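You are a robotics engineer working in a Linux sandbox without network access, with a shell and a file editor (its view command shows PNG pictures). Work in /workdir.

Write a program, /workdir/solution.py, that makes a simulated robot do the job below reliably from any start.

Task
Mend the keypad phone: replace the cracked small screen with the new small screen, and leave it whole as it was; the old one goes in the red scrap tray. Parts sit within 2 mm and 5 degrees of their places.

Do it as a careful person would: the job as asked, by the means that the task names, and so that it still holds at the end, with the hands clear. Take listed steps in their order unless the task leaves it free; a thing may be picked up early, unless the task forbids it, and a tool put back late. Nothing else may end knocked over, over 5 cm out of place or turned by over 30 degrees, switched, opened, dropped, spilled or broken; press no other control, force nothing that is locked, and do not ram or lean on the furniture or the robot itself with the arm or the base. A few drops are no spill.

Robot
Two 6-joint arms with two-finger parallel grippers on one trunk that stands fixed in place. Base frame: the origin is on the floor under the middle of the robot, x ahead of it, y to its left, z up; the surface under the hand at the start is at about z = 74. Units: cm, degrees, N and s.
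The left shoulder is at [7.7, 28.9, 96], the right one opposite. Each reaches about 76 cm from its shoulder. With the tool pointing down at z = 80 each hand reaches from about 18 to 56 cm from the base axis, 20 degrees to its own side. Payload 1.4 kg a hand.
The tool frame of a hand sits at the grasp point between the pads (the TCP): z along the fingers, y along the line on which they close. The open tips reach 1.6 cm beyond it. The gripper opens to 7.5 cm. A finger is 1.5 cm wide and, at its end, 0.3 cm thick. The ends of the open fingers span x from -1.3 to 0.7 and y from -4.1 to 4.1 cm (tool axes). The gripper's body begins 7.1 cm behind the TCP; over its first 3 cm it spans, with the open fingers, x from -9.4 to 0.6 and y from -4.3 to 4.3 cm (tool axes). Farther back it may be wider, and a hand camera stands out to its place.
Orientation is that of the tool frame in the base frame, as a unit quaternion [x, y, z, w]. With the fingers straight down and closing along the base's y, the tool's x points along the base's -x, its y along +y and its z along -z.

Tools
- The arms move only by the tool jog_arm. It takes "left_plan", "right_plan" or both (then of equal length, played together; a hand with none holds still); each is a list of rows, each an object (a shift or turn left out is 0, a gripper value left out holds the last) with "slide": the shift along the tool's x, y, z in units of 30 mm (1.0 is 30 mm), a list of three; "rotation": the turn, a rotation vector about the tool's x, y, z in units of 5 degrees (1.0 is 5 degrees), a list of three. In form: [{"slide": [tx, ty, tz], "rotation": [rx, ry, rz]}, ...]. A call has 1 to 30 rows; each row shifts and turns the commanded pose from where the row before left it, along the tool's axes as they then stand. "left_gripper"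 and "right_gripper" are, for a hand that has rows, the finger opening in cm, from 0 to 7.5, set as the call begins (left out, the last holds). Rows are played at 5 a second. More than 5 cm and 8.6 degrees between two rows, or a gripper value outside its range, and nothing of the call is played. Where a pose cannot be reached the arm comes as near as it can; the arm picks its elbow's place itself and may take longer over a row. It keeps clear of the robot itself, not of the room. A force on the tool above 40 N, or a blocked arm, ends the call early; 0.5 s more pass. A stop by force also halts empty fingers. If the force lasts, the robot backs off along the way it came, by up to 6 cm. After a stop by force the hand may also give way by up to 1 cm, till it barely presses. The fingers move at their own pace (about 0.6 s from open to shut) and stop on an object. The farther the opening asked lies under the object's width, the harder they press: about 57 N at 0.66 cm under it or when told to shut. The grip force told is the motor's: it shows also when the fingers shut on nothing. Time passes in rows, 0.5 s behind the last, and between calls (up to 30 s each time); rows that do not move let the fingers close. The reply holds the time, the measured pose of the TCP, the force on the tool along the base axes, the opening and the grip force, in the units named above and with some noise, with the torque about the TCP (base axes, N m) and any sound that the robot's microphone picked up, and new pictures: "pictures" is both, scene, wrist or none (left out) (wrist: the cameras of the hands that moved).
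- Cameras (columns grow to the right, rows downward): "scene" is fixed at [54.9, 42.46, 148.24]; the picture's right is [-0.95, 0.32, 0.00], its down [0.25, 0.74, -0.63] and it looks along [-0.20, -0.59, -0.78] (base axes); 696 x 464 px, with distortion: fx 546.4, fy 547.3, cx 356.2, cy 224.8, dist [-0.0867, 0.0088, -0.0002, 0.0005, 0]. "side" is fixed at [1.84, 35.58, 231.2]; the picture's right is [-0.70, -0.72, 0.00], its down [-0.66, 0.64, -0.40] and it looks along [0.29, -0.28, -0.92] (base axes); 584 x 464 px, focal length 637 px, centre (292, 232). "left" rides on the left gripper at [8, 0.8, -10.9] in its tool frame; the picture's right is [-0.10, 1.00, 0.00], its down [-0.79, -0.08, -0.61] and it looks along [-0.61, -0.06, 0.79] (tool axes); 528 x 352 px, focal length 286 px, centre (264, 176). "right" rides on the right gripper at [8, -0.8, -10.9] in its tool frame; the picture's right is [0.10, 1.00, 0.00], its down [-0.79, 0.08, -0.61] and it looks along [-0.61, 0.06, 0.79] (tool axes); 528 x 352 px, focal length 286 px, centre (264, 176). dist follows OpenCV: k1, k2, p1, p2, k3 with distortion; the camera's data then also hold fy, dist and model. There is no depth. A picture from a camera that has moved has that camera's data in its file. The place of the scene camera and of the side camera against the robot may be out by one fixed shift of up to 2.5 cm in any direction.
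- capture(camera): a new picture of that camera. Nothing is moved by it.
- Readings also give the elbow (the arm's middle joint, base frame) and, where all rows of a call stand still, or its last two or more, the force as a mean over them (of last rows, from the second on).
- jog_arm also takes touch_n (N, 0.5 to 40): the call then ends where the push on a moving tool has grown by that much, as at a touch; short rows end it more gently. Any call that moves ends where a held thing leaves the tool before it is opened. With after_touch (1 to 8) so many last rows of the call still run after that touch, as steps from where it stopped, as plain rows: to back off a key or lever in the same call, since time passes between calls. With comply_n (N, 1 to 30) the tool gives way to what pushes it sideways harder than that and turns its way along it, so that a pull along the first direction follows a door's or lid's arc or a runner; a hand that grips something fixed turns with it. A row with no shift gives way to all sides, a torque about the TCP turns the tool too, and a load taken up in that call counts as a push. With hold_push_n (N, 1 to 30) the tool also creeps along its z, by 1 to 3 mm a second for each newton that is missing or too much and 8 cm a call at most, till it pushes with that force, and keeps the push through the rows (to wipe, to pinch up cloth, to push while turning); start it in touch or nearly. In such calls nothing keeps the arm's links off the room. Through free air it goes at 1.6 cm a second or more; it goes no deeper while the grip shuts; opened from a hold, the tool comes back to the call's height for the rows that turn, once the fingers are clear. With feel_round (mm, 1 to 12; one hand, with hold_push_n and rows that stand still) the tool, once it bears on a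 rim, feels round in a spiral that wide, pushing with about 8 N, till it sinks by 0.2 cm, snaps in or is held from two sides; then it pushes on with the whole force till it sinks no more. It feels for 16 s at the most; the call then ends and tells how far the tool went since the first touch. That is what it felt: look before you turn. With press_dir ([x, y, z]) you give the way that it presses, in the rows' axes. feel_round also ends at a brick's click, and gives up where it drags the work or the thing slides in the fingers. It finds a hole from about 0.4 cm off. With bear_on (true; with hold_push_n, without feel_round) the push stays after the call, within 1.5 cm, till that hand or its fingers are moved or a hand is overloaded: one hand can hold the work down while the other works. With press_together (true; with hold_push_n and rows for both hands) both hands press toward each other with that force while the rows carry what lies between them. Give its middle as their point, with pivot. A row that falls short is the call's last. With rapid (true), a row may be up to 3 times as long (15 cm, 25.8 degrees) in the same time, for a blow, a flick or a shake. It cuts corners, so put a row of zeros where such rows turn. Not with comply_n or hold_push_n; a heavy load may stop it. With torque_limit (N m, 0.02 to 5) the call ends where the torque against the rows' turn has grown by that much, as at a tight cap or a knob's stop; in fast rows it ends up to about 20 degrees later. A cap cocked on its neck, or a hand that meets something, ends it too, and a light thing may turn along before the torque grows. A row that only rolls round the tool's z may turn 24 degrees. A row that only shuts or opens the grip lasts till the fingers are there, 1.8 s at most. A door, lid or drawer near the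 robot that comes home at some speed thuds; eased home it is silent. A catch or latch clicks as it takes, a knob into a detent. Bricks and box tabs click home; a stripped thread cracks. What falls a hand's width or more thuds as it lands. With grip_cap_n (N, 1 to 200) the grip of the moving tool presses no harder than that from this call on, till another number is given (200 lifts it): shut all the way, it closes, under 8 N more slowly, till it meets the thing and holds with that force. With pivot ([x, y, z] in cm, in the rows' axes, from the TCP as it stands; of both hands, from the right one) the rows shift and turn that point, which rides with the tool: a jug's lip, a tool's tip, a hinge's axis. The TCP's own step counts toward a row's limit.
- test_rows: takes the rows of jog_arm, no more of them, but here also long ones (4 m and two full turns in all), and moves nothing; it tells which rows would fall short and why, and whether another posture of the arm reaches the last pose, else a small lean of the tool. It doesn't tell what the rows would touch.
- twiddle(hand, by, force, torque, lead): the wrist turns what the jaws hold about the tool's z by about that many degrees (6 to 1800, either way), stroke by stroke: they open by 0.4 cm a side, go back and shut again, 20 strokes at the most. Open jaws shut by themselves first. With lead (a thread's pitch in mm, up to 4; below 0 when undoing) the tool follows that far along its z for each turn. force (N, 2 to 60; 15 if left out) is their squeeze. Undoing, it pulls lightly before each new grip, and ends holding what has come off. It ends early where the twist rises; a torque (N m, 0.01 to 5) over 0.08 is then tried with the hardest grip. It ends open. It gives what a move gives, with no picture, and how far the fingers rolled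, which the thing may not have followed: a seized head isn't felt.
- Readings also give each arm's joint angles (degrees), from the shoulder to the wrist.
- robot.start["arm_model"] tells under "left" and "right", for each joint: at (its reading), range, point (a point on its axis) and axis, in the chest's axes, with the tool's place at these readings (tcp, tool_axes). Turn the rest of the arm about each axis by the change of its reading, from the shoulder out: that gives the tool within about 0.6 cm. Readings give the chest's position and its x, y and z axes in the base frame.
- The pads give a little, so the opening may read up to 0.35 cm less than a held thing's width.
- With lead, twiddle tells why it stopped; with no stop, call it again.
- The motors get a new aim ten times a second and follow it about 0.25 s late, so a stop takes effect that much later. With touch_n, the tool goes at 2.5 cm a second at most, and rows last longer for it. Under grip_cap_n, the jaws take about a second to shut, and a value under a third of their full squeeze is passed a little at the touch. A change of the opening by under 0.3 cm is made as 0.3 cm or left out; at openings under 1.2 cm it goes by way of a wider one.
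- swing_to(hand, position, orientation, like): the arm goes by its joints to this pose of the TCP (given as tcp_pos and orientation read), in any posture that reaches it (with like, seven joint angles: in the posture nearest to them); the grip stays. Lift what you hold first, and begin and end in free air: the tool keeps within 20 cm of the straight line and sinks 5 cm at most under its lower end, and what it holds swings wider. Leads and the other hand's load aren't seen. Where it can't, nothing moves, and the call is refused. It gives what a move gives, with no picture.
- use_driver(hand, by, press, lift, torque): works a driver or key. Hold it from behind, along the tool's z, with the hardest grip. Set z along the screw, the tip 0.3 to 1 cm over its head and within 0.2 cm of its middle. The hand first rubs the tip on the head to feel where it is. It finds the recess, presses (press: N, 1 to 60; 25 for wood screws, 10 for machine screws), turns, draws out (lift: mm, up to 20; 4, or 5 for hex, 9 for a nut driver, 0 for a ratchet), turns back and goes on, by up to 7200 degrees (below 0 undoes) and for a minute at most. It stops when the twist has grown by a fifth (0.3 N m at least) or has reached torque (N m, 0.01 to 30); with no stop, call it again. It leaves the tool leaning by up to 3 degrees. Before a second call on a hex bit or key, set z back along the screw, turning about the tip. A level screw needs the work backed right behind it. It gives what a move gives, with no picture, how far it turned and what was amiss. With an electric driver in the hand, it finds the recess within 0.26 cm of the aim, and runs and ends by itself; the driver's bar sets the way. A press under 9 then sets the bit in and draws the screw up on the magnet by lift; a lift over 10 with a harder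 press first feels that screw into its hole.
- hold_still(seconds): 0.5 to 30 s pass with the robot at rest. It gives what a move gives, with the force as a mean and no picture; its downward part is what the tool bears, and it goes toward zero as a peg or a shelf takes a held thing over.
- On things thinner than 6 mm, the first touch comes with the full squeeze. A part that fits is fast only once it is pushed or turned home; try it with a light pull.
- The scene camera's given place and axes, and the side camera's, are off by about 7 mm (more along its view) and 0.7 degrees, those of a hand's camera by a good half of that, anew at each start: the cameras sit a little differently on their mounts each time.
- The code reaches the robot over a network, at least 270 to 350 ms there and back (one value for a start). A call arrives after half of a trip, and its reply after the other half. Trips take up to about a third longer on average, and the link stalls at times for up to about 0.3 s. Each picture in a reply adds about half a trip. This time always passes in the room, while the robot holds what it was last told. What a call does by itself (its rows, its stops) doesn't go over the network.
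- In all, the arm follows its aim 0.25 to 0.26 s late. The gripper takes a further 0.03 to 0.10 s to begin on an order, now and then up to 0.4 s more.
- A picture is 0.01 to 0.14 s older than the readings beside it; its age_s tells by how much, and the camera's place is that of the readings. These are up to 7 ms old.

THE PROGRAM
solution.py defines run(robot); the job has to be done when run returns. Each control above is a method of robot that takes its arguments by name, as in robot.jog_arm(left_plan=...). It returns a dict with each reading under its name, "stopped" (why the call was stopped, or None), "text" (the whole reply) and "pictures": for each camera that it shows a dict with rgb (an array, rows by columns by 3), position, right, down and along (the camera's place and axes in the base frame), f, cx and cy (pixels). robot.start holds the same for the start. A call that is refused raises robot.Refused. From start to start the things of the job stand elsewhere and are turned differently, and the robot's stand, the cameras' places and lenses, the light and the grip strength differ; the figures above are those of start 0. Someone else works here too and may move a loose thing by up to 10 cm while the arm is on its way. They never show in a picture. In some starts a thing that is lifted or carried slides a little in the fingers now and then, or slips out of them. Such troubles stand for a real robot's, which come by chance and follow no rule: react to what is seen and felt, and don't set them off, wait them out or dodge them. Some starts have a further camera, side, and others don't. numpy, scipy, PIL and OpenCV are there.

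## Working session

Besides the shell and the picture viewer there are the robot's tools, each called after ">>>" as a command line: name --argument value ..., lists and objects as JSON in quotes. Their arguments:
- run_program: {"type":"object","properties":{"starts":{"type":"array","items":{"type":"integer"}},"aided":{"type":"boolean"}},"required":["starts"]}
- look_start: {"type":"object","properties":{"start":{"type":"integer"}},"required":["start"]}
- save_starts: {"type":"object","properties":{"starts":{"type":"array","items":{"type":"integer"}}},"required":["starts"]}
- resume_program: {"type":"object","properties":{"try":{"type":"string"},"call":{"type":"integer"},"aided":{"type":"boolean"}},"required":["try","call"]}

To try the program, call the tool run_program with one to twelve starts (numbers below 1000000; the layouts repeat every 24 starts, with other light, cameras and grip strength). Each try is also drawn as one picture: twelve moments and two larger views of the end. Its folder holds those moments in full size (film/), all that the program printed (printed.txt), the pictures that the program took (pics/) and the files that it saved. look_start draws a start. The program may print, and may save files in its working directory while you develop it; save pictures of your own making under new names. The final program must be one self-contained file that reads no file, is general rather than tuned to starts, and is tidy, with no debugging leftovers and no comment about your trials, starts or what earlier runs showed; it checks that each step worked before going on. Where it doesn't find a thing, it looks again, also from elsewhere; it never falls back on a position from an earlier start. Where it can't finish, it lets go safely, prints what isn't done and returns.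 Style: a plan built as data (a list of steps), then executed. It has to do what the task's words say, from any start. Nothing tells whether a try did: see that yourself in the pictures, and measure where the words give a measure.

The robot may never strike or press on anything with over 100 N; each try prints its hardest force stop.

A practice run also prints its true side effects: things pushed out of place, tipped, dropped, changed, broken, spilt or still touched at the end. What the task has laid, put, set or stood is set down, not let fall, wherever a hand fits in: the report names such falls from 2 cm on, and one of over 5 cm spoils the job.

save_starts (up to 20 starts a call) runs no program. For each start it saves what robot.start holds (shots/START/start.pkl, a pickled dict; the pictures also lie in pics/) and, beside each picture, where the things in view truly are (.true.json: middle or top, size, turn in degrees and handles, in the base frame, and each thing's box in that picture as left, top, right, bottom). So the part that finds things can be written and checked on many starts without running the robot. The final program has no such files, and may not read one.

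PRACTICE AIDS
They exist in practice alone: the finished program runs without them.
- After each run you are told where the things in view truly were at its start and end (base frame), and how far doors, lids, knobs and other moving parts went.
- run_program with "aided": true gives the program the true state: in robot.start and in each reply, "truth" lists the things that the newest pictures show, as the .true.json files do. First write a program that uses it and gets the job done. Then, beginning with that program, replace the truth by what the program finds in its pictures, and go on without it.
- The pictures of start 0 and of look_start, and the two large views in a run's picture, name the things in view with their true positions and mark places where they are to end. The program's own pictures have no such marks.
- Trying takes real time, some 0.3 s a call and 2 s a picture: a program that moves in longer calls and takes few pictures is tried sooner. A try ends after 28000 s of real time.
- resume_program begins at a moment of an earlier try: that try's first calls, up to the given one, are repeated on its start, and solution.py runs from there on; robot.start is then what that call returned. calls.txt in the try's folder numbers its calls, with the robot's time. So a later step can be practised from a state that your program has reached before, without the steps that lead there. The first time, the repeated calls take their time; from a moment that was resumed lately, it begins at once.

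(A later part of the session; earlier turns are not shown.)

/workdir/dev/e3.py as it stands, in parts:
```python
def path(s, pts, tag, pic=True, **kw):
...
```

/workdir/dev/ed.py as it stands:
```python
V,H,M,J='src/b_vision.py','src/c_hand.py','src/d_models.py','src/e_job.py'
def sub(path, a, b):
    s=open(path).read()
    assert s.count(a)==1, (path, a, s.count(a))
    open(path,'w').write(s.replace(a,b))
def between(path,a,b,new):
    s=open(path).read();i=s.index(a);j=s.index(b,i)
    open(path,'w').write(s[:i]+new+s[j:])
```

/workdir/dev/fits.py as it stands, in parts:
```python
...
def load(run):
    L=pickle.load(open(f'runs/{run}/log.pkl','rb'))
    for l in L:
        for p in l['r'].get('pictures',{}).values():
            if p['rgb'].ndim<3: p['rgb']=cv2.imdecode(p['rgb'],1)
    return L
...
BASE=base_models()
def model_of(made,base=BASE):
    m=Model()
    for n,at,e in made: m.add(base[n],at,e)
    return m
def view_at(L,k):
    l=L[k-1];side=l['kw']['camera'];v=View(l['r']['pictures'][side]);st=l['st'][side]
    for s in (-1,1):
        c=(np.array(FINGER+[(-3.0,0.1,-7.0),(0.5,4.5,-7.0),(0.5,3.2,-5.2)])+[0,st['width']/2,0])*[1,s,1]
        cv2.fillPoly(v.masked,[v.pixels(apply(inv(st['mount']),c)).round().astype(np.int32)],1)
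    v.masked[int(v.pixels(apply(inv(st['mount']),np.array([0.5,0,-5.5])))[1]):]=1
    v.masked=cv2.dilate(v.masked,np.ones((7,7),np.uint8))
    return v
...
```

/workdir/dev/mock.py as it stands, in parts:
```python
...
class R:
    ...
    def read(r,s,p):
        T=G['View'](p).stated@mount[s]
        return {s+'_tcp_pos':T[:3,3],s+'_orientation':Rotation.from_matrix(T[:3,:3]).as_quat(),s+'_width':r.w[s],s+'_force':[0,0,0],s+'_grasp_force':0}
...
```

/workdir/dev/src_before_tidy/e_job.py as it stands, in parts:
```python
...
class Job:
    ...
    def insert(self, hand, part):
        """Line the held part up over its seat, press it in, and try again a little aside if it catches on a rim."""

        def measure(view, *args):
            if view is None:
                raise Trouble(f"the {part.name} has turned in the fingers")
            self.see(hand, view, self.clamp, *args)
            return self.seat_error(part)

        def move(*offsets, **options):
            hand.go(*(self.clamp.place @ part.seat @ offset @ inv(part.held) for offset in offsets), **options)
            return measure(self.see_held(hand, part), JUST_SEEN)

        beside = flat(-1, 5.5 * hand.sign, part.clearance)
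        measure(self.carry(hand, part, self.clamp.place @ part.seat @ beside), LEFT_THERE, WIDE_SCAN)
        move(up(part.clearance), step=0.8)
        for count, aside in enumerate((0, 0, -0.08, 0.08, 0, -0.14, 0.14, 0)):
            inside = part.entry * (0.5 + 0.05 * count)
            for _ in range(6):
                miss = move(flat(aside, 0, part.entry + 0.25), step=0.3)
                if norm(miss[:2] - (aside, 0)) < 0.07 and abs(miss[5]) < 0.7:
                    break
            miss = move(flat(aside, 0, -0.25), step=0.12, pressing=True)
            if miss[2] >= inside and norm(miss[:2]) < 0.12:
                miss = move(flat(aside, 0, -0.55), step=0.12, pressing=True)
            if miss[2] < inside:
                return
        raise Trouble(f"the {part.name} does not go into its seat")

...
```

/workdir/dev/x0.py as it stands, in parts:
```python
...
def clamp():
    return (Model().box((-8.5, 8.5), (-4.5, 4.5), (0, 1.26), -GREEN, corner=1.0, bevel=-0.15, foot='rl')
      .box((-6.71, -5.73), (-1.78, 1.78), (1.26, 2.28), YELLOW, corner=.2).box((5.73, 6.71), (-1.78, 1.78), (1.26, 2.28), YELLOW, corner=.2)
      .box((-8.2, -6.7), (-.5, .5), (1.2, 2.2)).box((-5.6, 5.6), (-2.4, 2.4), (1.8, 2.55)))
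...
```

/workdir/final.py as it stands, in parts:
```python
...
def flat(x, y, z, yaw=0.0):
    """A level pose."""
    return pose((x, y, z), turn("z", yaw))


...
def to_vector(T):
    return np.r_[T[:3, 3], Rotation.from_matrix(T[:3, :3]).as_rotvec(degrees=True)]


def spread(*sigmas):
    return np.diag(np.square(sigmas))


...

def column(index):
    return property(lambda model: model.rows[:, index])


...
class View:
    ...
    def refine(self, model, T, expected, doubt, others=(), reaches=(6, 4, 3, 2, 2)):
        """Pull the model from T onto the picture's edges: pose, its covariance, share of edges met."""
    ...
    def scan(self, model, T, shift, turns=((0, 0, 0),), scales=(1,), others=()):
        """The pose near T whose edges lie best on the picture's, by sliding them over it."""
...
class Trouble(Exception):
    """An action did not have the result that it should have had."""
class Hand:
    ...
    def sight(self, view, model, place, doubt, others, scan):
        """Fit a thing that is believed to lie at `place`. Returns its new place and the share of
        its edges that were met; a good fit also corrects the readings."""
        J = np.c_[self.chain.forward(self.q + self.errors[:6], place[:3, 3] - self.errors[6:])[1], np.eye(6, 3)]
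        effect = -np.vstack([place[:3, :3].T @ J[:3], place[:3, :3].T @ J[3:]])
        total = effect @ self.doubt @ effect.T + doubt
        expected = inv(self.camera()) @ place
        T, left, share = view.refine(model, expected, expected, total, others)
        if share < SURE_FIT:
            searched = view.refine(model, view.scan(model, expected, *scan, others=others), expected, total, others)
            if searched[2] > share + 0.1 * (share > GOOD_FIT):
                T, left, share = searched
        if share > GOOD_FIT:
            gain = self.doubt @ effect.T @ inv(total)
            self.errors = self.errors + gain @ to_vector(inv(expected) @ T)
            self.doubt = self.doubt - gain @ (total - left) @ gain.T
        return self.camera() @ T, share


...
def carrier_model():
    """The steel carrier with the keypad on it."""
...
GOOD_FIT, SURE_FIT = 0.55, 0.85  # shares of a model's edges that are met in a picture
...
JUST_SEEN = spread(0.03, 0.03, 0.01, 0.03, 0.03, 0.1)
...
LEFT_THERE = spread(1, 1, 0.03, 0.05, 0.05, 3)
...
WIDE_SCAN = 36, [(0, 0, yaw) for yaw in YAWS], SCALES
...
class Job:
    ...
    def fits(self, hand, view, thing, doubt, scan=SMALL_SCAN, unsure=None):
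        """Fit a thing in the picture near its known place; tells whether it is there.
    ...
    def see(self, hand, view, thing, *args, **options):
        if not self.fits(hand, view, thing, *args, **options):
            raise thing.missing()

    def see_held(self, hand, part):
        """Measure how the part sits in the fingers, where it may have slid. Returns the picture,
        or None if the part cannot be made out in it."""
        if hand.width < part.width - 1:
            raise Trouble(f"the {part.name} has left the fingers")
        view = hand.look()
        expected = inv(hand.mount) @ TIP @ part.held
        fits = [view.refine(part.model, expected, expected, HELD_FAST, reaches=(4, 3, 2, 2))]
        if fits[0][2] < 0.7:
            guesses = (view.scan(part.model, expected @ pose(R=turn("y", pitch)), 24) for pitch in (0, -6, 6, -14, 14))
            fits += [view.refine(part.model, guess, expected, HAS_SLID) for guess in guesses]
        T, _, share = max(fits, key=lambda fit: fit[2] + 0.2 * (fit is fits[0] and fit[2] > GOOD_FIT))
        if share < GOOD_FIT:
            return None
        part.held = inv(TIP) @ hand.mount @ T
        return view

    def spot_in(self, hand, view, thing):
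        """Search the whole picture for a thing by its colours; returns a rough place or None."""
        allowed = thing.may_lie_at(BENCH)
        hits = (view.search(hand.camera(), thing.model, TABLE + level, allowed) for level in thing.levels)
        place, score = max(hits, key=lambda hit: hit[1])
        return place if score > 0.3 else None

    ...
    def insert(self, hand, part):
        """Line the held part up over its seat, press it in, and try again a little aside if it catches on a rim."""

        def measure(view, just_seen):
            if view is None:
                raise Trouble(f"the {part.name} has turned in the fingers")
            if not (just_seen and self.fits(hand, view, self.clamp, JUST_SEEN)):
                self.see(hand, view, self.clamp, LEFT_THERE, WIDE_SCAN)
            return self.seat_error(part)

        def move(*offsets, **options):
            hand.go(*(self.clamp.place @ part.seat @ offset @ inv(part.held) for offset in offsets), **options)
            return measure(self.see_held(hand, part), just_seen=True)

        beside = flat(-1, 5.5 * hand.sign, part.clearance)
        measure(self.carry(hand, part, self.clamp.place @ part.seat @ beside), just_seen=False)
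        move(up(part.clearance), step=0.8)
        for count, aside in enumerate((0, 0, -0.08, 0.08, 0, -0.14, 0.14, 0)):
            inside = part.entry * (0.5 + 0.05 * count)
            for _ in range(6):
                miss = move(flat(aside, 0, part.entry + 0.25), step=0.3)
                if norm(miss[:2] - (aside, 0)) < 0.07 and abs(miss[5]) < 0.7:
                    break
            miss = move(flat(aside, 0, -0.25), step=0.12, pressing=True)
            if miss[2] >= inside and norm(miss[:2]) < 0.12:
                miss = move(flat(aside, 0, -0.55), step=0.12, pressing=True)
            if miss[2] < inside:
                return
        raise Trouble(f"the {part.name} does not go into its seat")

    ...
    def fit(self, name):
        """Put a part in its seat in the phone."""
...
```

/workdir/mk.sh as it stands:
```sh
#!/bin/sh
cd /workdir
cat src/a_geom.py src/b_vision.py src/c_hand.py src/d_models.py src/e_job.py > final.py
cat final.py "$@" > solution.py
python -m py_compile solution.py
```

```bash
cd /workdir && python - <<'E'
exec(open('dev/ed.py').read())
sub(J,'''        def measure(view, just_seen):
            if view is None:
                raise Trouble(f"the {part.name} has turned in the fingers")
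            if not (just_seen and self.fits(hand, view, self.clamp, JUST_SEEN)):
                self.see(hand, view, self.clamp, LEFT_THERE, WIDE_SCAN)
''','''        def measure(view, *args):
            if view is None:
                raise Trouble(f"the {part.name} has turned in the fingers")
            self.see(hand, view, self.clamp, *args)
''')
sub(J,'return measure(self.see_held(hand, part), just_seen=True)','return measure(self.see_held(hand, part), JUST_SEEN)')
sub(J,'self.clamp.place @ part.seat @ beside), just_seen=False)','self.clamp.place @ part.seat @ beside), LEFT_THERE, WIDE_SCAN)')
sub(H,'''            searched = view.refine(model, view.scan(model, expected, *scan, others=others), expected, total, others)
''','''            guesses = [expected @ flat(lengthwise, 0, 0) for lengthwise in (-0.4, 0.4)]
            guesses.append(view.scan(model, expected, *scan, others=others))
            searched = max((view.refine(model, guess, expected, total, others) for guess in guesses), key=share_of)
''')
sub(V,'''def column(index):''','''def share_of(fit):
    return fit[-1]


def column(index):''')
sub(H,'if searched[2] > share + 0.1','if share_of(searched) > share + 0.1')
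sub(J,'if fits[0][2] < 0.7:','if share_of(fits[0]) < 0.7:')
sub(J,'key=lambda fit: fit[2] + 0.2 * (fit is fits[0] and fit[2] > GOOD_FIT))','key=lambda fit: share_of(fit) + 0.2 * (fit is fits[0] and share_of(fit) > GOOD_FIT))')
sub(J,'max(hits, key=lambda hit: hit[1])','max(hits, key=share_of)')
E
./mk.sh dev/spy.py; awk 'length>120' final.py
cat > dev/t4.py <<'E'
import sys,glob;sys.path.insert(0,'dev')
from fits import *
np.set_printoptions(precision=2,suppress=True)
BASE['carrier']=carrier_model()
n=0
for f in sorted(glob.glob('runs/03[23]*/log.pkl')):
    run=f.split('/')[1];L=load(run)
    for k,l in enumerate(L,1):
        fs=[x for x in l['fits'] if x['made'][0][0]=='phone']
        if not fs or fs[0]['share']>=.85 or l['call']!='capture': continue
        x=fs[0];v=view_at(L,k);m=model_of(x['made']);others=[(model_of(a),T) for a,T in x['others']]
        doubt=spread(.08,.08,.08,.2,.2,.3);n+=1
        s0=v.refine(m,x['T'],x['T'],doubt,others)[2]
        T,_,s=max((v.refine(m,x['T']@flat(d,0,0),x['T'],doubt,others) for d in(-.4,.4)),key=share_of)
        if s>s0+.1*(s0>.55) and s>.55: print(run,k,'%.2f -> %.2f'%(s0,s),to_vector(inv(x['T'])@T),'final %.2f'%max(y['share'] for y in fs))
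print(n)
E
python dev/t4.py
```

```text
032_start110 184 0.53 -> 0.95 [-0.24 -0.   -0.02  0.01 -0.09  0.04] final 0.94
032_start116 185 0.69 -> 0.97 [-0.25  0.   -0.02  0.06 -0.03 -0.02] final 0.99
032_start137 23 0.28 -> 0.89 [-0.59 -0.09 -0.15 -0.2  -0.37  0.15] final 0.89
032_start137 180 0.30 -> 0.80 [ 0.42  0.07  0.1   0.15  0.09 -0.07] final 0.82
032_start144 64 0.80 -> 0.92 [-0.04 -0.    0.   -0.02 -0.09 -0.01] final 0.85
032_start150 189 0.72 -> 0.91 [-0.26 -0.   -0.01 -0.03 -0.07  0.02] final 0.69
032_start150 191 0.00 -> 0.95 [-0.24 -0.   -0.01 -0.04 -0.09  0.  ] final 0.00
032_start177 29 0.41 -> 0.90 [-0.63 -0.08 -0.13 -0.16 -0.35  0.15] final 0.90
032_start189 25 0.33 -> 0.91 [-0.61 -0.1  -0.15 -0.17 -0.27  0.16] final 0.90
032_start189 189 0.38 -> 0.76 [ 0.48  0.03  0.04  0.01  0.11 -0.1 ] final 0.77
033_start205 199 0.68 -> 0.78 [-0.44  0.   -0.02  0.07 -0.19 -0.02] final 0.75
033_start207 152 0.00 -> 0.99 [-0.36 -0.   -0.01 -0.04 -0.17  0.05] final 0.99
033_start207 176 0.00 -> 0.95 [-0.25 -0.   -0.   -0.04 -0.13  0.02] final 0.00
033_start207 203 0.67 -> 0.96 [-0.42 -0.   -0.02 -0.05 -0.18  0.  ] final 0.96
033_start207 205 0.00 -> 0.98 [-0.27  0.    0.   -0.02 -0.07  0.02] final 0.98
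033_start209 110 0.14 -> 0.95 [ 0.5   0.03  0.04  0.13  0.13 -0.04] final 0.98
124
```

```bash
cd /workdir && sed -i 's/share_of/quality/g' src/*.py dev/t4.py && python - <<'E'
exec(open('dev/ed.py').read())
sub(V,'''def quality(fit):
    return fit[-1]''','''def quality(match):
    """How good a fit or a search's hit is, from 0 to 1."""
    return match[-1]''')
E
./mk.sh; cmp final.py solution.py && wc -l solution.py; awk 'length>120' solution.py; python -m pyflakes solution.py 2>&1 | head; grep -n "#" solution.py | grep -v "^[0-9]*:# ----" | cut -c1-170; grep -nE "open\(|pickle|truth|print" solution.py
```

```text
1111 solution.py
python3.13: No module named pyflakes
138:    # One row for each edge point: its place, directions and cue; its edge's kind, bevel, blur bias, box and number.
220:        glare = np.clip((rgb - 205) / 50, 0, 1)  # an overexposed channel is truly brighter than it reads
357:# The corners of one finger's outline and of the palm behind it, in the tool's frame with the gripper shut.
362:# The "tip" frame lies between the fingertips' lowest corners. It is level, with x ahead, when the
363:# tool leans outward by PITCH, which is what lets the arms reach the phone with a bent elbow.
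365:CAMERA_BACK = np.array([12.0, 0, -11.0])  # in the tool's frame
366:BODY_CORNER = 17.0, 86.0  # x and z of the robot's own front, which the camera has to clear
539:# Each model has its origin under its middle and its x axis toward the phone's screen end.
571:    model.outward[:, 2] = -0.15  # the walls flare
617:GOOD_FIT, SURE_FIT = 0.55, 0.85  # shares of a model's edges that are met in a picture
618:# How far a thing may be from where it is expected.
625:# Searches round an expected pose: how many pixels aside, with which turns, and at which scales.
630:CLEAR_RANGE = 32  # from farther off, one part is too easily taken for another
632:AT_EASE = 50  # degrees of elbow bend
692:        new.model.rows = old.model.rows  # what is learnt of one screen's edges holds for both
698:    # ---- seeing
828:    # ---- handling
853:                # A finger stands on a neighbour: ease that away, and come down with a narrower opening.
873:            if part.seated and part.twins:  # it shows how its twin has to look in this seat
897:        with suppress(Trouble):  # the robot may stop here, taking the part that stays behind for a lost one
906:        for touch in 4, 6, 9:  # the joints' friction may be mistaken for a light touch
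1003:    # ---- the steps of the plan; each does what is still to be done of it
1102:            print(f"{title}: {trouble}")
1111:    print("Not done: " + "; ".join(title for title, *_ in steps) if steps else "The phone is mended.")
```

>>> run_program --starts '[212,213,214,215,216,217,218,219,220,221,222,223]'

```text
start 212: the program ran to its end; ended at 327 s after 217 calls; force stops 0; side effects: none; picture: runs/034_start212/film.png
truly, at the start (base frame, cm): new small screen middle [43.9, 15.8, 75.3], turned -73.0 degrees; steel carrier middle [51.0, -6.0, 76.9], turned -90.0 degrees; keypad middle [48.4, -6.0, 77.4], turned -90.0 degrees; keypad phone body middle [51.0, -6.0, 76.3], turned -90.0 degrees; blue phone cover middle [51.0, -6.0, 77.0], turned -90.0 degrees; cracked small screen middle [53.6, -6.0, 76.8], turned -90.0 degrees; red scrap tray top [48.6, -31.1, 74.4], turned -62.0 degrees; blue parts tray middle [43.9, 15.8, 74.5], turned -73.0 degrees; red scrap tray middle [48.6, -31.1, 74.5], turned -62.0 degrees; phone clamp middle [51.0, -6.0, 75.2], turned -90.0 degrees
truly, at the end (base frame, cm): new small screen middle [53.6, -6.0, 76.8], turned -90.0 degrees; steel carrier middle [51.0, -6.0, 76.9], turned -90.0 degrees; keypad middle [48.4, -6.0, 77.4], turned -90.0 degrees; keypad phone body middle [51.0, -6.0, 76.3], turned -90.0 degrees; blue phone cover middle [51.0, -6.0, 77.0], turned -90.0 degrees; cracked small screen middle [48.6, -31.2, 74.6], turned -89.0 degrees; red scrap tray top [48.6, -31.1, 74.4], turned -62.0 degrees; blue parts tray middle [43.9, 15.8, 74.5], turned -73.0 degrees; red scrap tray middle [48.6, -31.1, 74.5], turned -62.0 degrees; phone clamp middle [51.0, -6.0, 75.2],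 turned -90.0 degrees
fit the new screen: the new screen is not where it was
The phone is mended.

start 213: the program ran to its end; ended at 355 s after 225 calls; force stops 0; side effects: none; picture: runs/034_start213/film.png
truly, at the start (base frame, cm): new small screen middle [47.5, 23.8, 75.3], turned -72.0 degrees; steel carrier middle [51.0, 4.0, 76.9], turned -90.0 degrees; keypad middle [48.4, 4.0, 77.4], turned -90.0 degrees; keypad phone body middle [51.0, 4.0, 76.3], turned -90.0 degrees; blue phone cover middle [51.0, 4.0, 77.0], turned -90.0 degrees; cracked small screen middle [53.6, 4.0, 76.8], turned -90.0 degrees; red scrap tray top [51.9, -21.3, 74.4], turned -76.0 degrees; blue parts tray middle [47.5, 23.8, 74.5], turned -72.0 degrees; phone clamp middle [51.0, 4.0, 75.2], turned -90.0 degrees; red scrap tray middle [51.9, -21.3, 74.5], turned -76.0 degrees
truly, at the end (base frame, cm): new small screen middle [53.6, 4.0, 76.8], turned -90.0 degrees; steel carrier middle [51.0, 4.0, 76.9], turned -90.0 degrees; keypad middle [48.4, 4.0, 77.4], turned -90.0 degrees; keypad phone body middle [51.0, 4.0, 76.3], turned -90.0 degrees; blue phone cover middle [51.0, 4.0, 77.0], turned -90.0 degrees; cracked small screen middle [51.8, -21.4, 74.6], turned -79.0 degrees; red scrap tray top [51.9, -21.3, 74.4], turned -76.0 degrees; blue parts tray middle [47.5, 23.8, 74.5], turned -72.0 degrees; red scrap tray middle [51.9, -21.3, 74.5], turned -76.0 degrees; phone clamp middle [51.0, 4.0, 75.2], turned -90.0 degrees
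The phone is mended.

start 214: the program ran to its end; ended at 321 s after 201 calls; force stops 0; side effects: none; picture: runs/034_start214/film.png
truly, at the start (base frame, cm): new small screen middle [50.6, 20.0, 75.3], turned -123.0 degrees; steel carrier middle [51.0, -6.0, 76.9], turned -90.0 degrees; keypad middle [48.4, -6.0, 77.4], turned -90.0 degrees; keypad phone body middle [51.0, -6.0, 76.3], turned -90.0 degrees; blue phone cover middle [51.0, -6.0, 77.0], turned -90.0 degrees; cracked small screen middle [53.6, -6.0, 76.8], turned -90.0 degrees; red scrap tray top [52.0, -25.3, 74.4], turned -91.0 degrees; red scrap tray middle [52.0, -25.3, 74.5], turned -91.0 degrees; phone clamp middle [51.0, -6.0, 75.2], turned -90.0 degrees; blue parts tray middle [50.6, 20.0, 74.5], turned -123.0 degrees
truly, at the end (base frame, cm): new small screen middle [53.6, -6.0, 76.8], turned -90.0 degrees; steel carrier middle [51.0, -6.0, 76.9], turned -90.0 degrees; keypad middle [48.4, -6.0, 77.4], turned -90.0 degrees; keypad phone body middle [51.0, -6.0, 76.3], turned -90.0 degrees; blue phone cover middle [51.0, -6.0, 77.0], turned -90.0 degrees; cracked small screen middle [52.3, -25.2, 74.6], turned -83.0 degrees; red scrap tray top [52.0, -25.3, 74.4], turned -91.0 degrees; blue parts tray middle [50.6, 20.0, 74.5], turned -123.0 degrees; red scrap tray middle [52.0, -25.3, 74.5], turned -91.0 degrees; phone clamp middle [51.0, -6.0, 75.2], turned -90.0 degrees
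The phone is mended.

start 215: the program ran to its end; ended at 347 s after 243 calls; force stops 0; side effects: none; picture: runs/034_start215/film.png
truly, at the start (base frame, cm): new small screen middle [48.8, 19.7, 75.3], turned -64.0 degrees; steel carrier middle [51.0, 4.0, 76.9], turned -90.0 degrees; keypad middle [48.4, 4.0, 77.4], turned -90.0 degrees; keypad phone body middle [51.0, 4.0, 76.3], turned -90.0 degrees; blue phone cover middle [51.0, 4.0, 77.0], turned -90.0 degrees; cracked small screen middle [53.6, 4.0, 76.8], turned -90.0 degrees; red scrap tray top [48.9, -16.8, 74.4], turned -118.0 degrees; red scrap tray middle [48.9, -16.8, 74.5], turned -118.0 degrees; blue parts tray middle [48.8, 19.7, 74.5], turned -64.0 degrees; phone clamp middle [51.0, 4.0, 75.2], turned -90.0 degrees
truly, at the end (base frame, cm): new small screen middle [53.6, 4.0, 76.8], turned -90.0 degrees; steel carrier middle [51.0, 4.0, 76.9], turned -90.0 degrees; keypad middle [48.4, 4.0, 77.4], turned -90.0 degrees; keypad phone body middle [51.0, 4.0, 76.3], turned -90.0 degrees; blue phone cover middle [51.0, 4.0, 77.0], turned -90.0 degrees; cracked small screen middle [48.8, -16.9, 74.6], turned -75.0 degrees; red scrap tray top [48.9, -16.8, 74.4], turned -118.0 degrees; blue parts tray middle [48.8, 19.7, 74.5], turned -64.0 degrees; red scrap tray middle [48.9, -16.8, 74.5], turned -118.0 degrees; phone clamp middle [51.0, 4.0, 75.2], turned -90.0 degrees
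The phone is mended.

start 216: the program ran to its end; ended at 340 s after 217 calls; force stops 0; side effects: none; picture: runs/034_start216/film.png
truly, at the start (base frame, cm): new small screen middle [45.9, 14.5, 75.3], turned -119.0 degrees; steel carrier middle [51.0, -6.0, 76.9], turned -90.0 degrees; keypad middle [48.4, -6.0, 77.4], turned -90.0 degrees; keypad phone body middle [51.0, -6.0, 76.3], turned -90.0 degrees; blue phone cover middle [51.0, -6.0, 77.0], turned -90.0 degrees; cracked small screen middle [53.6, -6.0, 76.8], turned -90.0 degrees; red scrap tray top [51.7, -27.0, 74.4], turned -114.0 degrees; blue parts tray middle [45.9, 14.5, 74.5], turned -119.0 degrees; phone clamp middle [51.0, -6.0, 75.2], turned -90.0 degrees; red scrap tray middle [51.7, -27.0, 74.5], turned -114.0 degrees
truly, at the end (base frame, cm): new small screen middle [53.6, -6.0, 76.8], turned -90.0 degrees; steel carrier middle [51.0, -6.0, 76.9], turned -90.0 degrees; keypad middle [48.4, -6.0, 77.4], turned -90.0 degrees; keypad phone body middle [51.0, -6.0, 76.3], turned -90.0 degrees; blue phone cover middle [51.0, -6.0, 77.0], turned -90.0 degrees; cracked small screen middle [51.8, -27.2, 74.6], turned -86.0 degrees; red scrap tray top [51.7, -27.0, 74.4], turned -114.0 degrees; blue parts tray middle [45.9, 14.5, 74.5], turned -119.0 degrees; red scrap tray middle [51.7, -27.0, 74.5], turned -114.0 degrees; phone clamp middle [51.0, -6.0, 75.2], turned -90.0 degrees
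The phone is mended.

start 217: the program ran to its end; ended at 374 s after 237 calls; force stops 0; side effects: none; picture: runs/034_start217/film.png
truly, at the start (base frame, cm): new small screen middle [45.0, 26.5, 75.3], turned -54.0 degrees; steel carrier middle [51.0, 4.0, 76.9], turned -90.0 degrees; keypad middle [48.4, 4.0, 77.4], turned -90.0 degrees; keypad phone body middle [51.0, 4.0, 76.3], turned -90.0 degrees; blue phone cover middle [51.0, 4.0, 77.0], turned -90.0 degrees; cracked small screen middle [53.6, 4.0, 76.8], turned -90.0 degrees; red scrap tray top [49.3, -20.8, 74.4], turned -79.0 degrees; blue parts tray middle [45.0, 26.5, 74.5], turned -54.0 degrees; phone clamp middle [51.0, 4.0, 75.2], turned -90.0 degrees; red scrap tray middle [49.3, -20.8, 74.5], turned -79.0 degrees
truly, at the end (base frame, cm): new small screen middle [53.6, 4.0, 76.8], turned -90.0 degrees; steel carrier middle [51.0, 4.0, 76.9], turned -90.0 degrees; keypad middle [48.4, 4.0, 77.4], turned -90.0 degrees; keypad phone body middle [51.0, 4.0, 76.3], turned -90.0 degrees; blue phone cover middle [51.0, 4.0, 77.0], turned -90.0 degrees; cracked small screen middle [49.6, -20.9, 74.6], turned -78.0 degrees; red scrap tray top [49.3, -20.8, 74.4], turned -79.0 degrees; blue parts tray middle [45.0, 26.5, 74.5], turned -54.0 degrees; red scrap tray middle [49.3, -20.8, 74.5], turned -79.0 degrees; phone clamp middle [51.0, 4.0, 75.2], turned -90.0 degrees
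put the cover back: the cover is not where it was
The phone is mended.

start 218: the program ran to its end; ended at 311 s after 194 calls; force stops 0; side effects: none; picture: runs/034_start218/film.png
truly, at the start (base frame, cm): new small screen middle [48.9, 16.2, 75.3], turned -94.0 degrees; steel carrier middle [51.0, -6.0, 76.9], turned -90.0 degrees; keypad middle [48.4, -6.0, 77.4], turned -90.0 degrees; keypad phone body middle [51.0, -6.0, 76.3], turned -90.0 degrees; blue phone cover middle [51.0, -6.0, 77.0], turned -90.0 degrees; cracked small screen middle [53.6, -6.0, 76.8], turned -90.0 degrees; red scrap tray top [50.2, -19.8, 74.4], turned -78.0 degrees; red scrap tray middle [50.2, -19.8, 74.5], turned -78.0 degrees; blue parts tray middle [48.9, 16.2, 74.5], turned -94.0 degrees; phone clamp middle [51.0, -6.0, 75.2], turned -90.0 degrees
truly, at the end (base frame, cm): new small screen middle [53.6, -6.0, 76.8], turned -90.0 degrees; steel carrier middle [51.0, -6.0, 76.9], turned -90.0 degrees; keypad middle [48.4, -6.0, 77.4], turned -90.0 degrees; keypad phone body middle [51.0, -6.0, 76.3], turned -90.0 degrees; blue phone cover middle [51.0, -6.0, 77.0], turned -90.0 degrees; cracked small screen middle [50.3, -19.9, 74.6], turned -76.0 degrees; red scrap tray top [50.2, -19.8, 74.4], turned -78.0 degrees; red scrap tray middle [50.2, -19.8, 74.5], turned -78.0 degrees; blue parts tray middle [48.9, 16.2, 74.5], turned -94.0 degrees; phone clamp middle [51.0, -6.0, 75.2], turned -90.0 degrees
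The phone is mended.

start 219: the program ran to its end; ended at 329 s after 223 calls; force stops 0; side effects: none; picture: runs/034_start219/film.png
truly, at the start (base frame, cm): new small screen middle [50.0, 12.0, 75.3], turned -100.0 degrees; steel carrier middle [51.0, -6.0, 76.9], turned -90.0 degrees; keypad middle [48.4, -6.0, 77.4], turned -90.0 degrees; keypad phone body middle [51.0, -6.0, 76.3], turned -90.0 degrees; blue phone cover middle [51.0, -6.0, 77.0], turned -90.0 degrees; cracked small screen middle [53.6, -6.0, 76.8], turned -90.0 degrees; red scrap tray top [55.5, -26.9, 74.4], turned -91.0 degrees; phone clamp middle [51.0, -6.0, 75.2], turned -90.0 degrees; red scrap tray middle [55.5, -26.9, 74.5], turned -91.0 degrees; blue parts tray middle [50.0, 12.0, 74.5], turned -100.0 degrees; keypad phone leaflet middle [77.5, -12.4, 87.3], turned -89.0 degrees
truly, at the end (base frame, cm): new small screen middle [53.6, -6.0, 76.8], turned -90.0 degrees; steel carrier middle [51.0, -6.0, 76.9], turned -90.0 degrees; keypad middle [48.4, -6.0, 77.4], turned -90.0 degrees; keypad phone body middle [51.0, -6.0, 76.3], turned -90.0 degrees; blue phone cover middle [51.0, -6.0, 77.0], turned -90.0 degrees; cracked small screen middle [55.7, -27.0, 74.6], turned -86.0 degrees; red scrap tray top [55.5, -26.9, 74.4], turned -91.0 degrees; blue parts tray middle [50.0, 12.0, 74.5], turned -100.0 degrees; red scrap tray middle [55.5, -26.9, 74.5], turned -91.0 degrees; phone clamp middle [51.0, -6.0, 75.2], turned -90.0 degrees
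The phone is mended.

start 220: the program ran to its end; ended at 407 s after 246 calls; force stops 0; side effects: none; picture: runs/034_start220/film.png
truly, at the start (base frame, cm): new small screen middle [46.1, 28.3, 75.3], turned -105.0 degrees; steel carrier middle [51.0, 9.0, 76.9], turned -90.0 degrees; keypad middle [48.4, 9.0, 77.4], turned -90.0 degrees; keypad phone body middle [51.0, 9.0, 76.3], turned -90.0 degrees; blue phone cover middle [51.0, 9.0, 77.0], turned -90.0 degrees; cracked small screen middle [53.6, 9.0, 76.8], turned -90.0 degrees; red scrap tray top [52.9, -7.7, 74.4], turned -94.0 degrees; red scrap tray middle [52.9, -7.7, 74.5], turned -94.0 degrees; phone clamp middle [51.0, 9.0, 75.2], turned -90.0 degrees; blue parts tray middle [46.1, 28.3, 74.5], turned -105.0 degrees
truly, at the end (base frame, cm): new small screen middle [53.6, 9.0, 76.8], turned -90.0 degrees; steel carrier middle [51.0, 9.0, 76.9], turned -90.0 degrees; keypad middle [48.4, 9.0, 77.4], turned -90.0 degrees; keypad phone body middle [51.0, 9.0, 76.3], turned -90.0 degrees; blue phone cover middle [51.0, 9.0, 77.0], turned -90.0 degrees; cracked small screen middle [53.0, -7.8, 74.6], turned -66.0 degrees; red scrap tray top [52.9, -7.7, 74.4], turned -94.0 degrees; blue parts tray middle [46.1, 28.3, 74.5], turned -105.0 degrees; phone clamp middle [51.0, 9.0, 75.2], turned -90.0 degrees; red scrap tray middle [52.9, -7.7, 74.5], turned -94.0 degrees
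take the carrier off with the keypad on it: the left hand was stopped: stopped in row 7 (left hand): the held thing left the tool; the commanded pose is now the measured one
fit the new screen: the new screen is not where it was
The phone is mended.

start 221: the program ran to its end; ended at 383 s after 254 calls; force stops 0; side effects: none; picture: runs/034_start221/film.png
truly, at the start (base frame, cm): new small screen middle [48.8, 18.1, 75.3], turned -85.0 degrees; steel carrier middle [51.0, 4.0, 76.9], turned -90.0 degrees; keypad middle [48.4, 4.0, 77.4], turned -90.0 degrees; keypad phone body middle [51.0, 4.0, 76.3], turned -90.0 degrees; blue phone cover middle [51.0, 4.0, 77.0], turned -90.0 degrees; cracked small screen middle [53.6, 4.0, 76.8], turned -90.0 degrees; red scrap tray top [53.1, -16.7, 74.4], turned -80.0 degrees; blue parts tray middle [48.8, 18.1, 74.5], turned -85.0 degrees; phone clamp middle [51.0, 4.0, 75.2], turned -90.0 degrees; red scrap tray middle [53.1, -16.7, 74.5], turned -80.0 degrees
truly, at the end (base frame, cm): new small screen middle [53.6, 4.0, 76.8], turned -90.0 degrees; steel carrier middle [51.0, 4.0, 76.9], turned -90.0 degrees; keypad middle [48.4, 4.0, 77.4], turned -91.0 degrees; keypad phone body middle [51.0, 4.0, 76.3], turned -90.0 degrees; blue phone cover middle [51.0, 4.0, 77.0], turned -90.0 degrees; cracked small screen middle [53.3, -16.8, 74.6], turned -74.0 degrees; red scrap tray top [53.1, -16.7, 74.4], turned -80.0 degrees; blue parts tray middle [48.8, 18.1, 74.5], turned -85.0 degrees; red scrap tray middle [53.1, -16.7, 74.5], turned -80.0 degrees; phone clamp middle [51.0, 4.0, 75.2], turned -90.0 degrees
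put the carrier and the keypad back: the carrier does not sit right
The phone is mended.

start 222: the program ran to its end; ended at 358 s after 219 calls; force stops 0; side effects: none; picture: runs/034_start222/film.png
truly, at the start (base frame, cm): new small screen middle [49.3, 38.7, 75.3], turned -103.0 degrees; steel carrier middle [51.0, 14.0, 76.9], turned -90.0 degrees; keypad middle [48.4, 14.0, 77.4], turned -90.0 degrees; keypad phone body middle [51.0, 14.0, 76.3], turned -90.0 degrees; blue phone cover middle [51.0, 14.0, 77.0], turned -90.0 degrees; cracked small screen middle [53.6, 14.0, 76.8], turned -90.0 degrees; red scrap tray top [52.6, -9.0, 74.4], turned -114.0 degrees; red scrap tray middle [52.6, -9.0, 74.5], turned -114.0 degrees; blue parts tray middle [49.3, 38.7, 74.5], turned -103.0 degrees; phone clamp middle [51.0, 14.0, 75.2], turned -90.0 degrees
truly, at the end (base frame, cm): new small screen middle [53.6, 14.0, 76.8], turned -90.0 degrees; steel carrier middle [51.0, 14.0, 76.9], turned -90.0 degrees; keypad middle [48.4, 14.0, 77.4], turned -90.0 degrees; keypad phone body middle [51.0, 14.0, 76.3], turned -90.0 degrees; blue phone cover middle [51.0, 14.0, 77.0], turned -90.0 degrees; cracked small screen middle [52.5, -9.1, 74.6], turned -65.0 degrees; red scrap tray top [52.6, -9.0, 74.4], turned -114.0 degrees; blue parts tray middle [49.3, 38.7, 74.5], turned -103.0 degrees; phone clamp middle [51.0, 14.0, 75.2], turned -90.0 degrees; red scrap tray middle [52.6, -9.0, 74.5], turned -114.0 degrees
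put the cover back: the cover is not where it was
The phone is mended.

start 223: the program ran to its end; ended at 325 s after 209 calls; force stops 0; side effects: none; picture: runs/034_start223/film.png
truly, at the start (base frame, cm): new small screen middle [55.1, 19.1, 75.3], turned -103.0 degrees; steel carrier middle [51.0, 4.0, 76.9], turned -90.0 degrees; keypad middle [48.4, 4.0, 77.4], turned -90.0 degrees; keypad phone body middle [51.0, 4.0, 76.3], turned -90.0 degrees; blue phone cover middle [51.0, 4.0, 77.0], turned -90.0 degrees; cracked small screen middle [53.6, 4.0, 76.8], turned -90.0 degrees; red scrap tray top [50.2, -18.0, 74.4], turned -62.0 degrees; phone clamp middle [51.0, 4.0, 75.2], turned -90.0 degrees; blue parts tray middle [55.1, 19.1, 74.5], turned -103.0 degrees; red scrap tray middle [50.2, -18.0, 74.5], turned -62.0 degrees; keypad phone leaflet middle [74.9, 9.1, 87.3], turned -90.0 degrees
truly, at the end (base frame, cm): new small screen middle [53.6, 4.0, 76.8], turned -90.0 degrees; steel carrier middle [51.0, 4.0, 76.9], turned -90.0 degrees; keypad middle [48.4, 4.0, 77.4], turned -90.0 degrees; keypad phone body middle [51.0, 4.0, 76.3], turned -90.0 degrees; blue phone cover middle [51.0, 4.0, 77.0], turned -90.0 degrees; cracked small screen middle [50.2, -18.2, 74.6], turned -77.0 degrees; red scrap tray top [50.2, -18.1, 74.4], turned -62.0 degrees; red scrap tray middle [50.2, -18.1, 74.5], turned -62.0 degrees; blue parts tray middle [55.1, 19.1, 74.5], turned -103.0 degrees; phone clamp middle [51.0, 4.0, 75.2], turned -90.0 degrees
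The phone is mended.
```

```bash
cd /workdir && cmp solution.py final.py && echo same && wc -l solution.py && ls runs | tail -15 && cat runs/034_start221/printed.txt && cat runs/034_start220/printed.txt
```

```text
same
1111 solution.py
033_start209
033_start210
033_start211
034_start212
034_start213
034_start214
034_start215
034_start216
034_start217
034_start218
034_start219
034_start220
034_start221
034_start222
034_start223
put the carrier and the keypad back: the carrier does not sit right
The phone is mended.
take the carrier off with the keypad on it: the left hand was stopped: stopped in row 7 (left hand): the held thing left the tool; the commanded pose is now the measured one
fit the new screen: the new screen is not where it was
The phone is mended.
```

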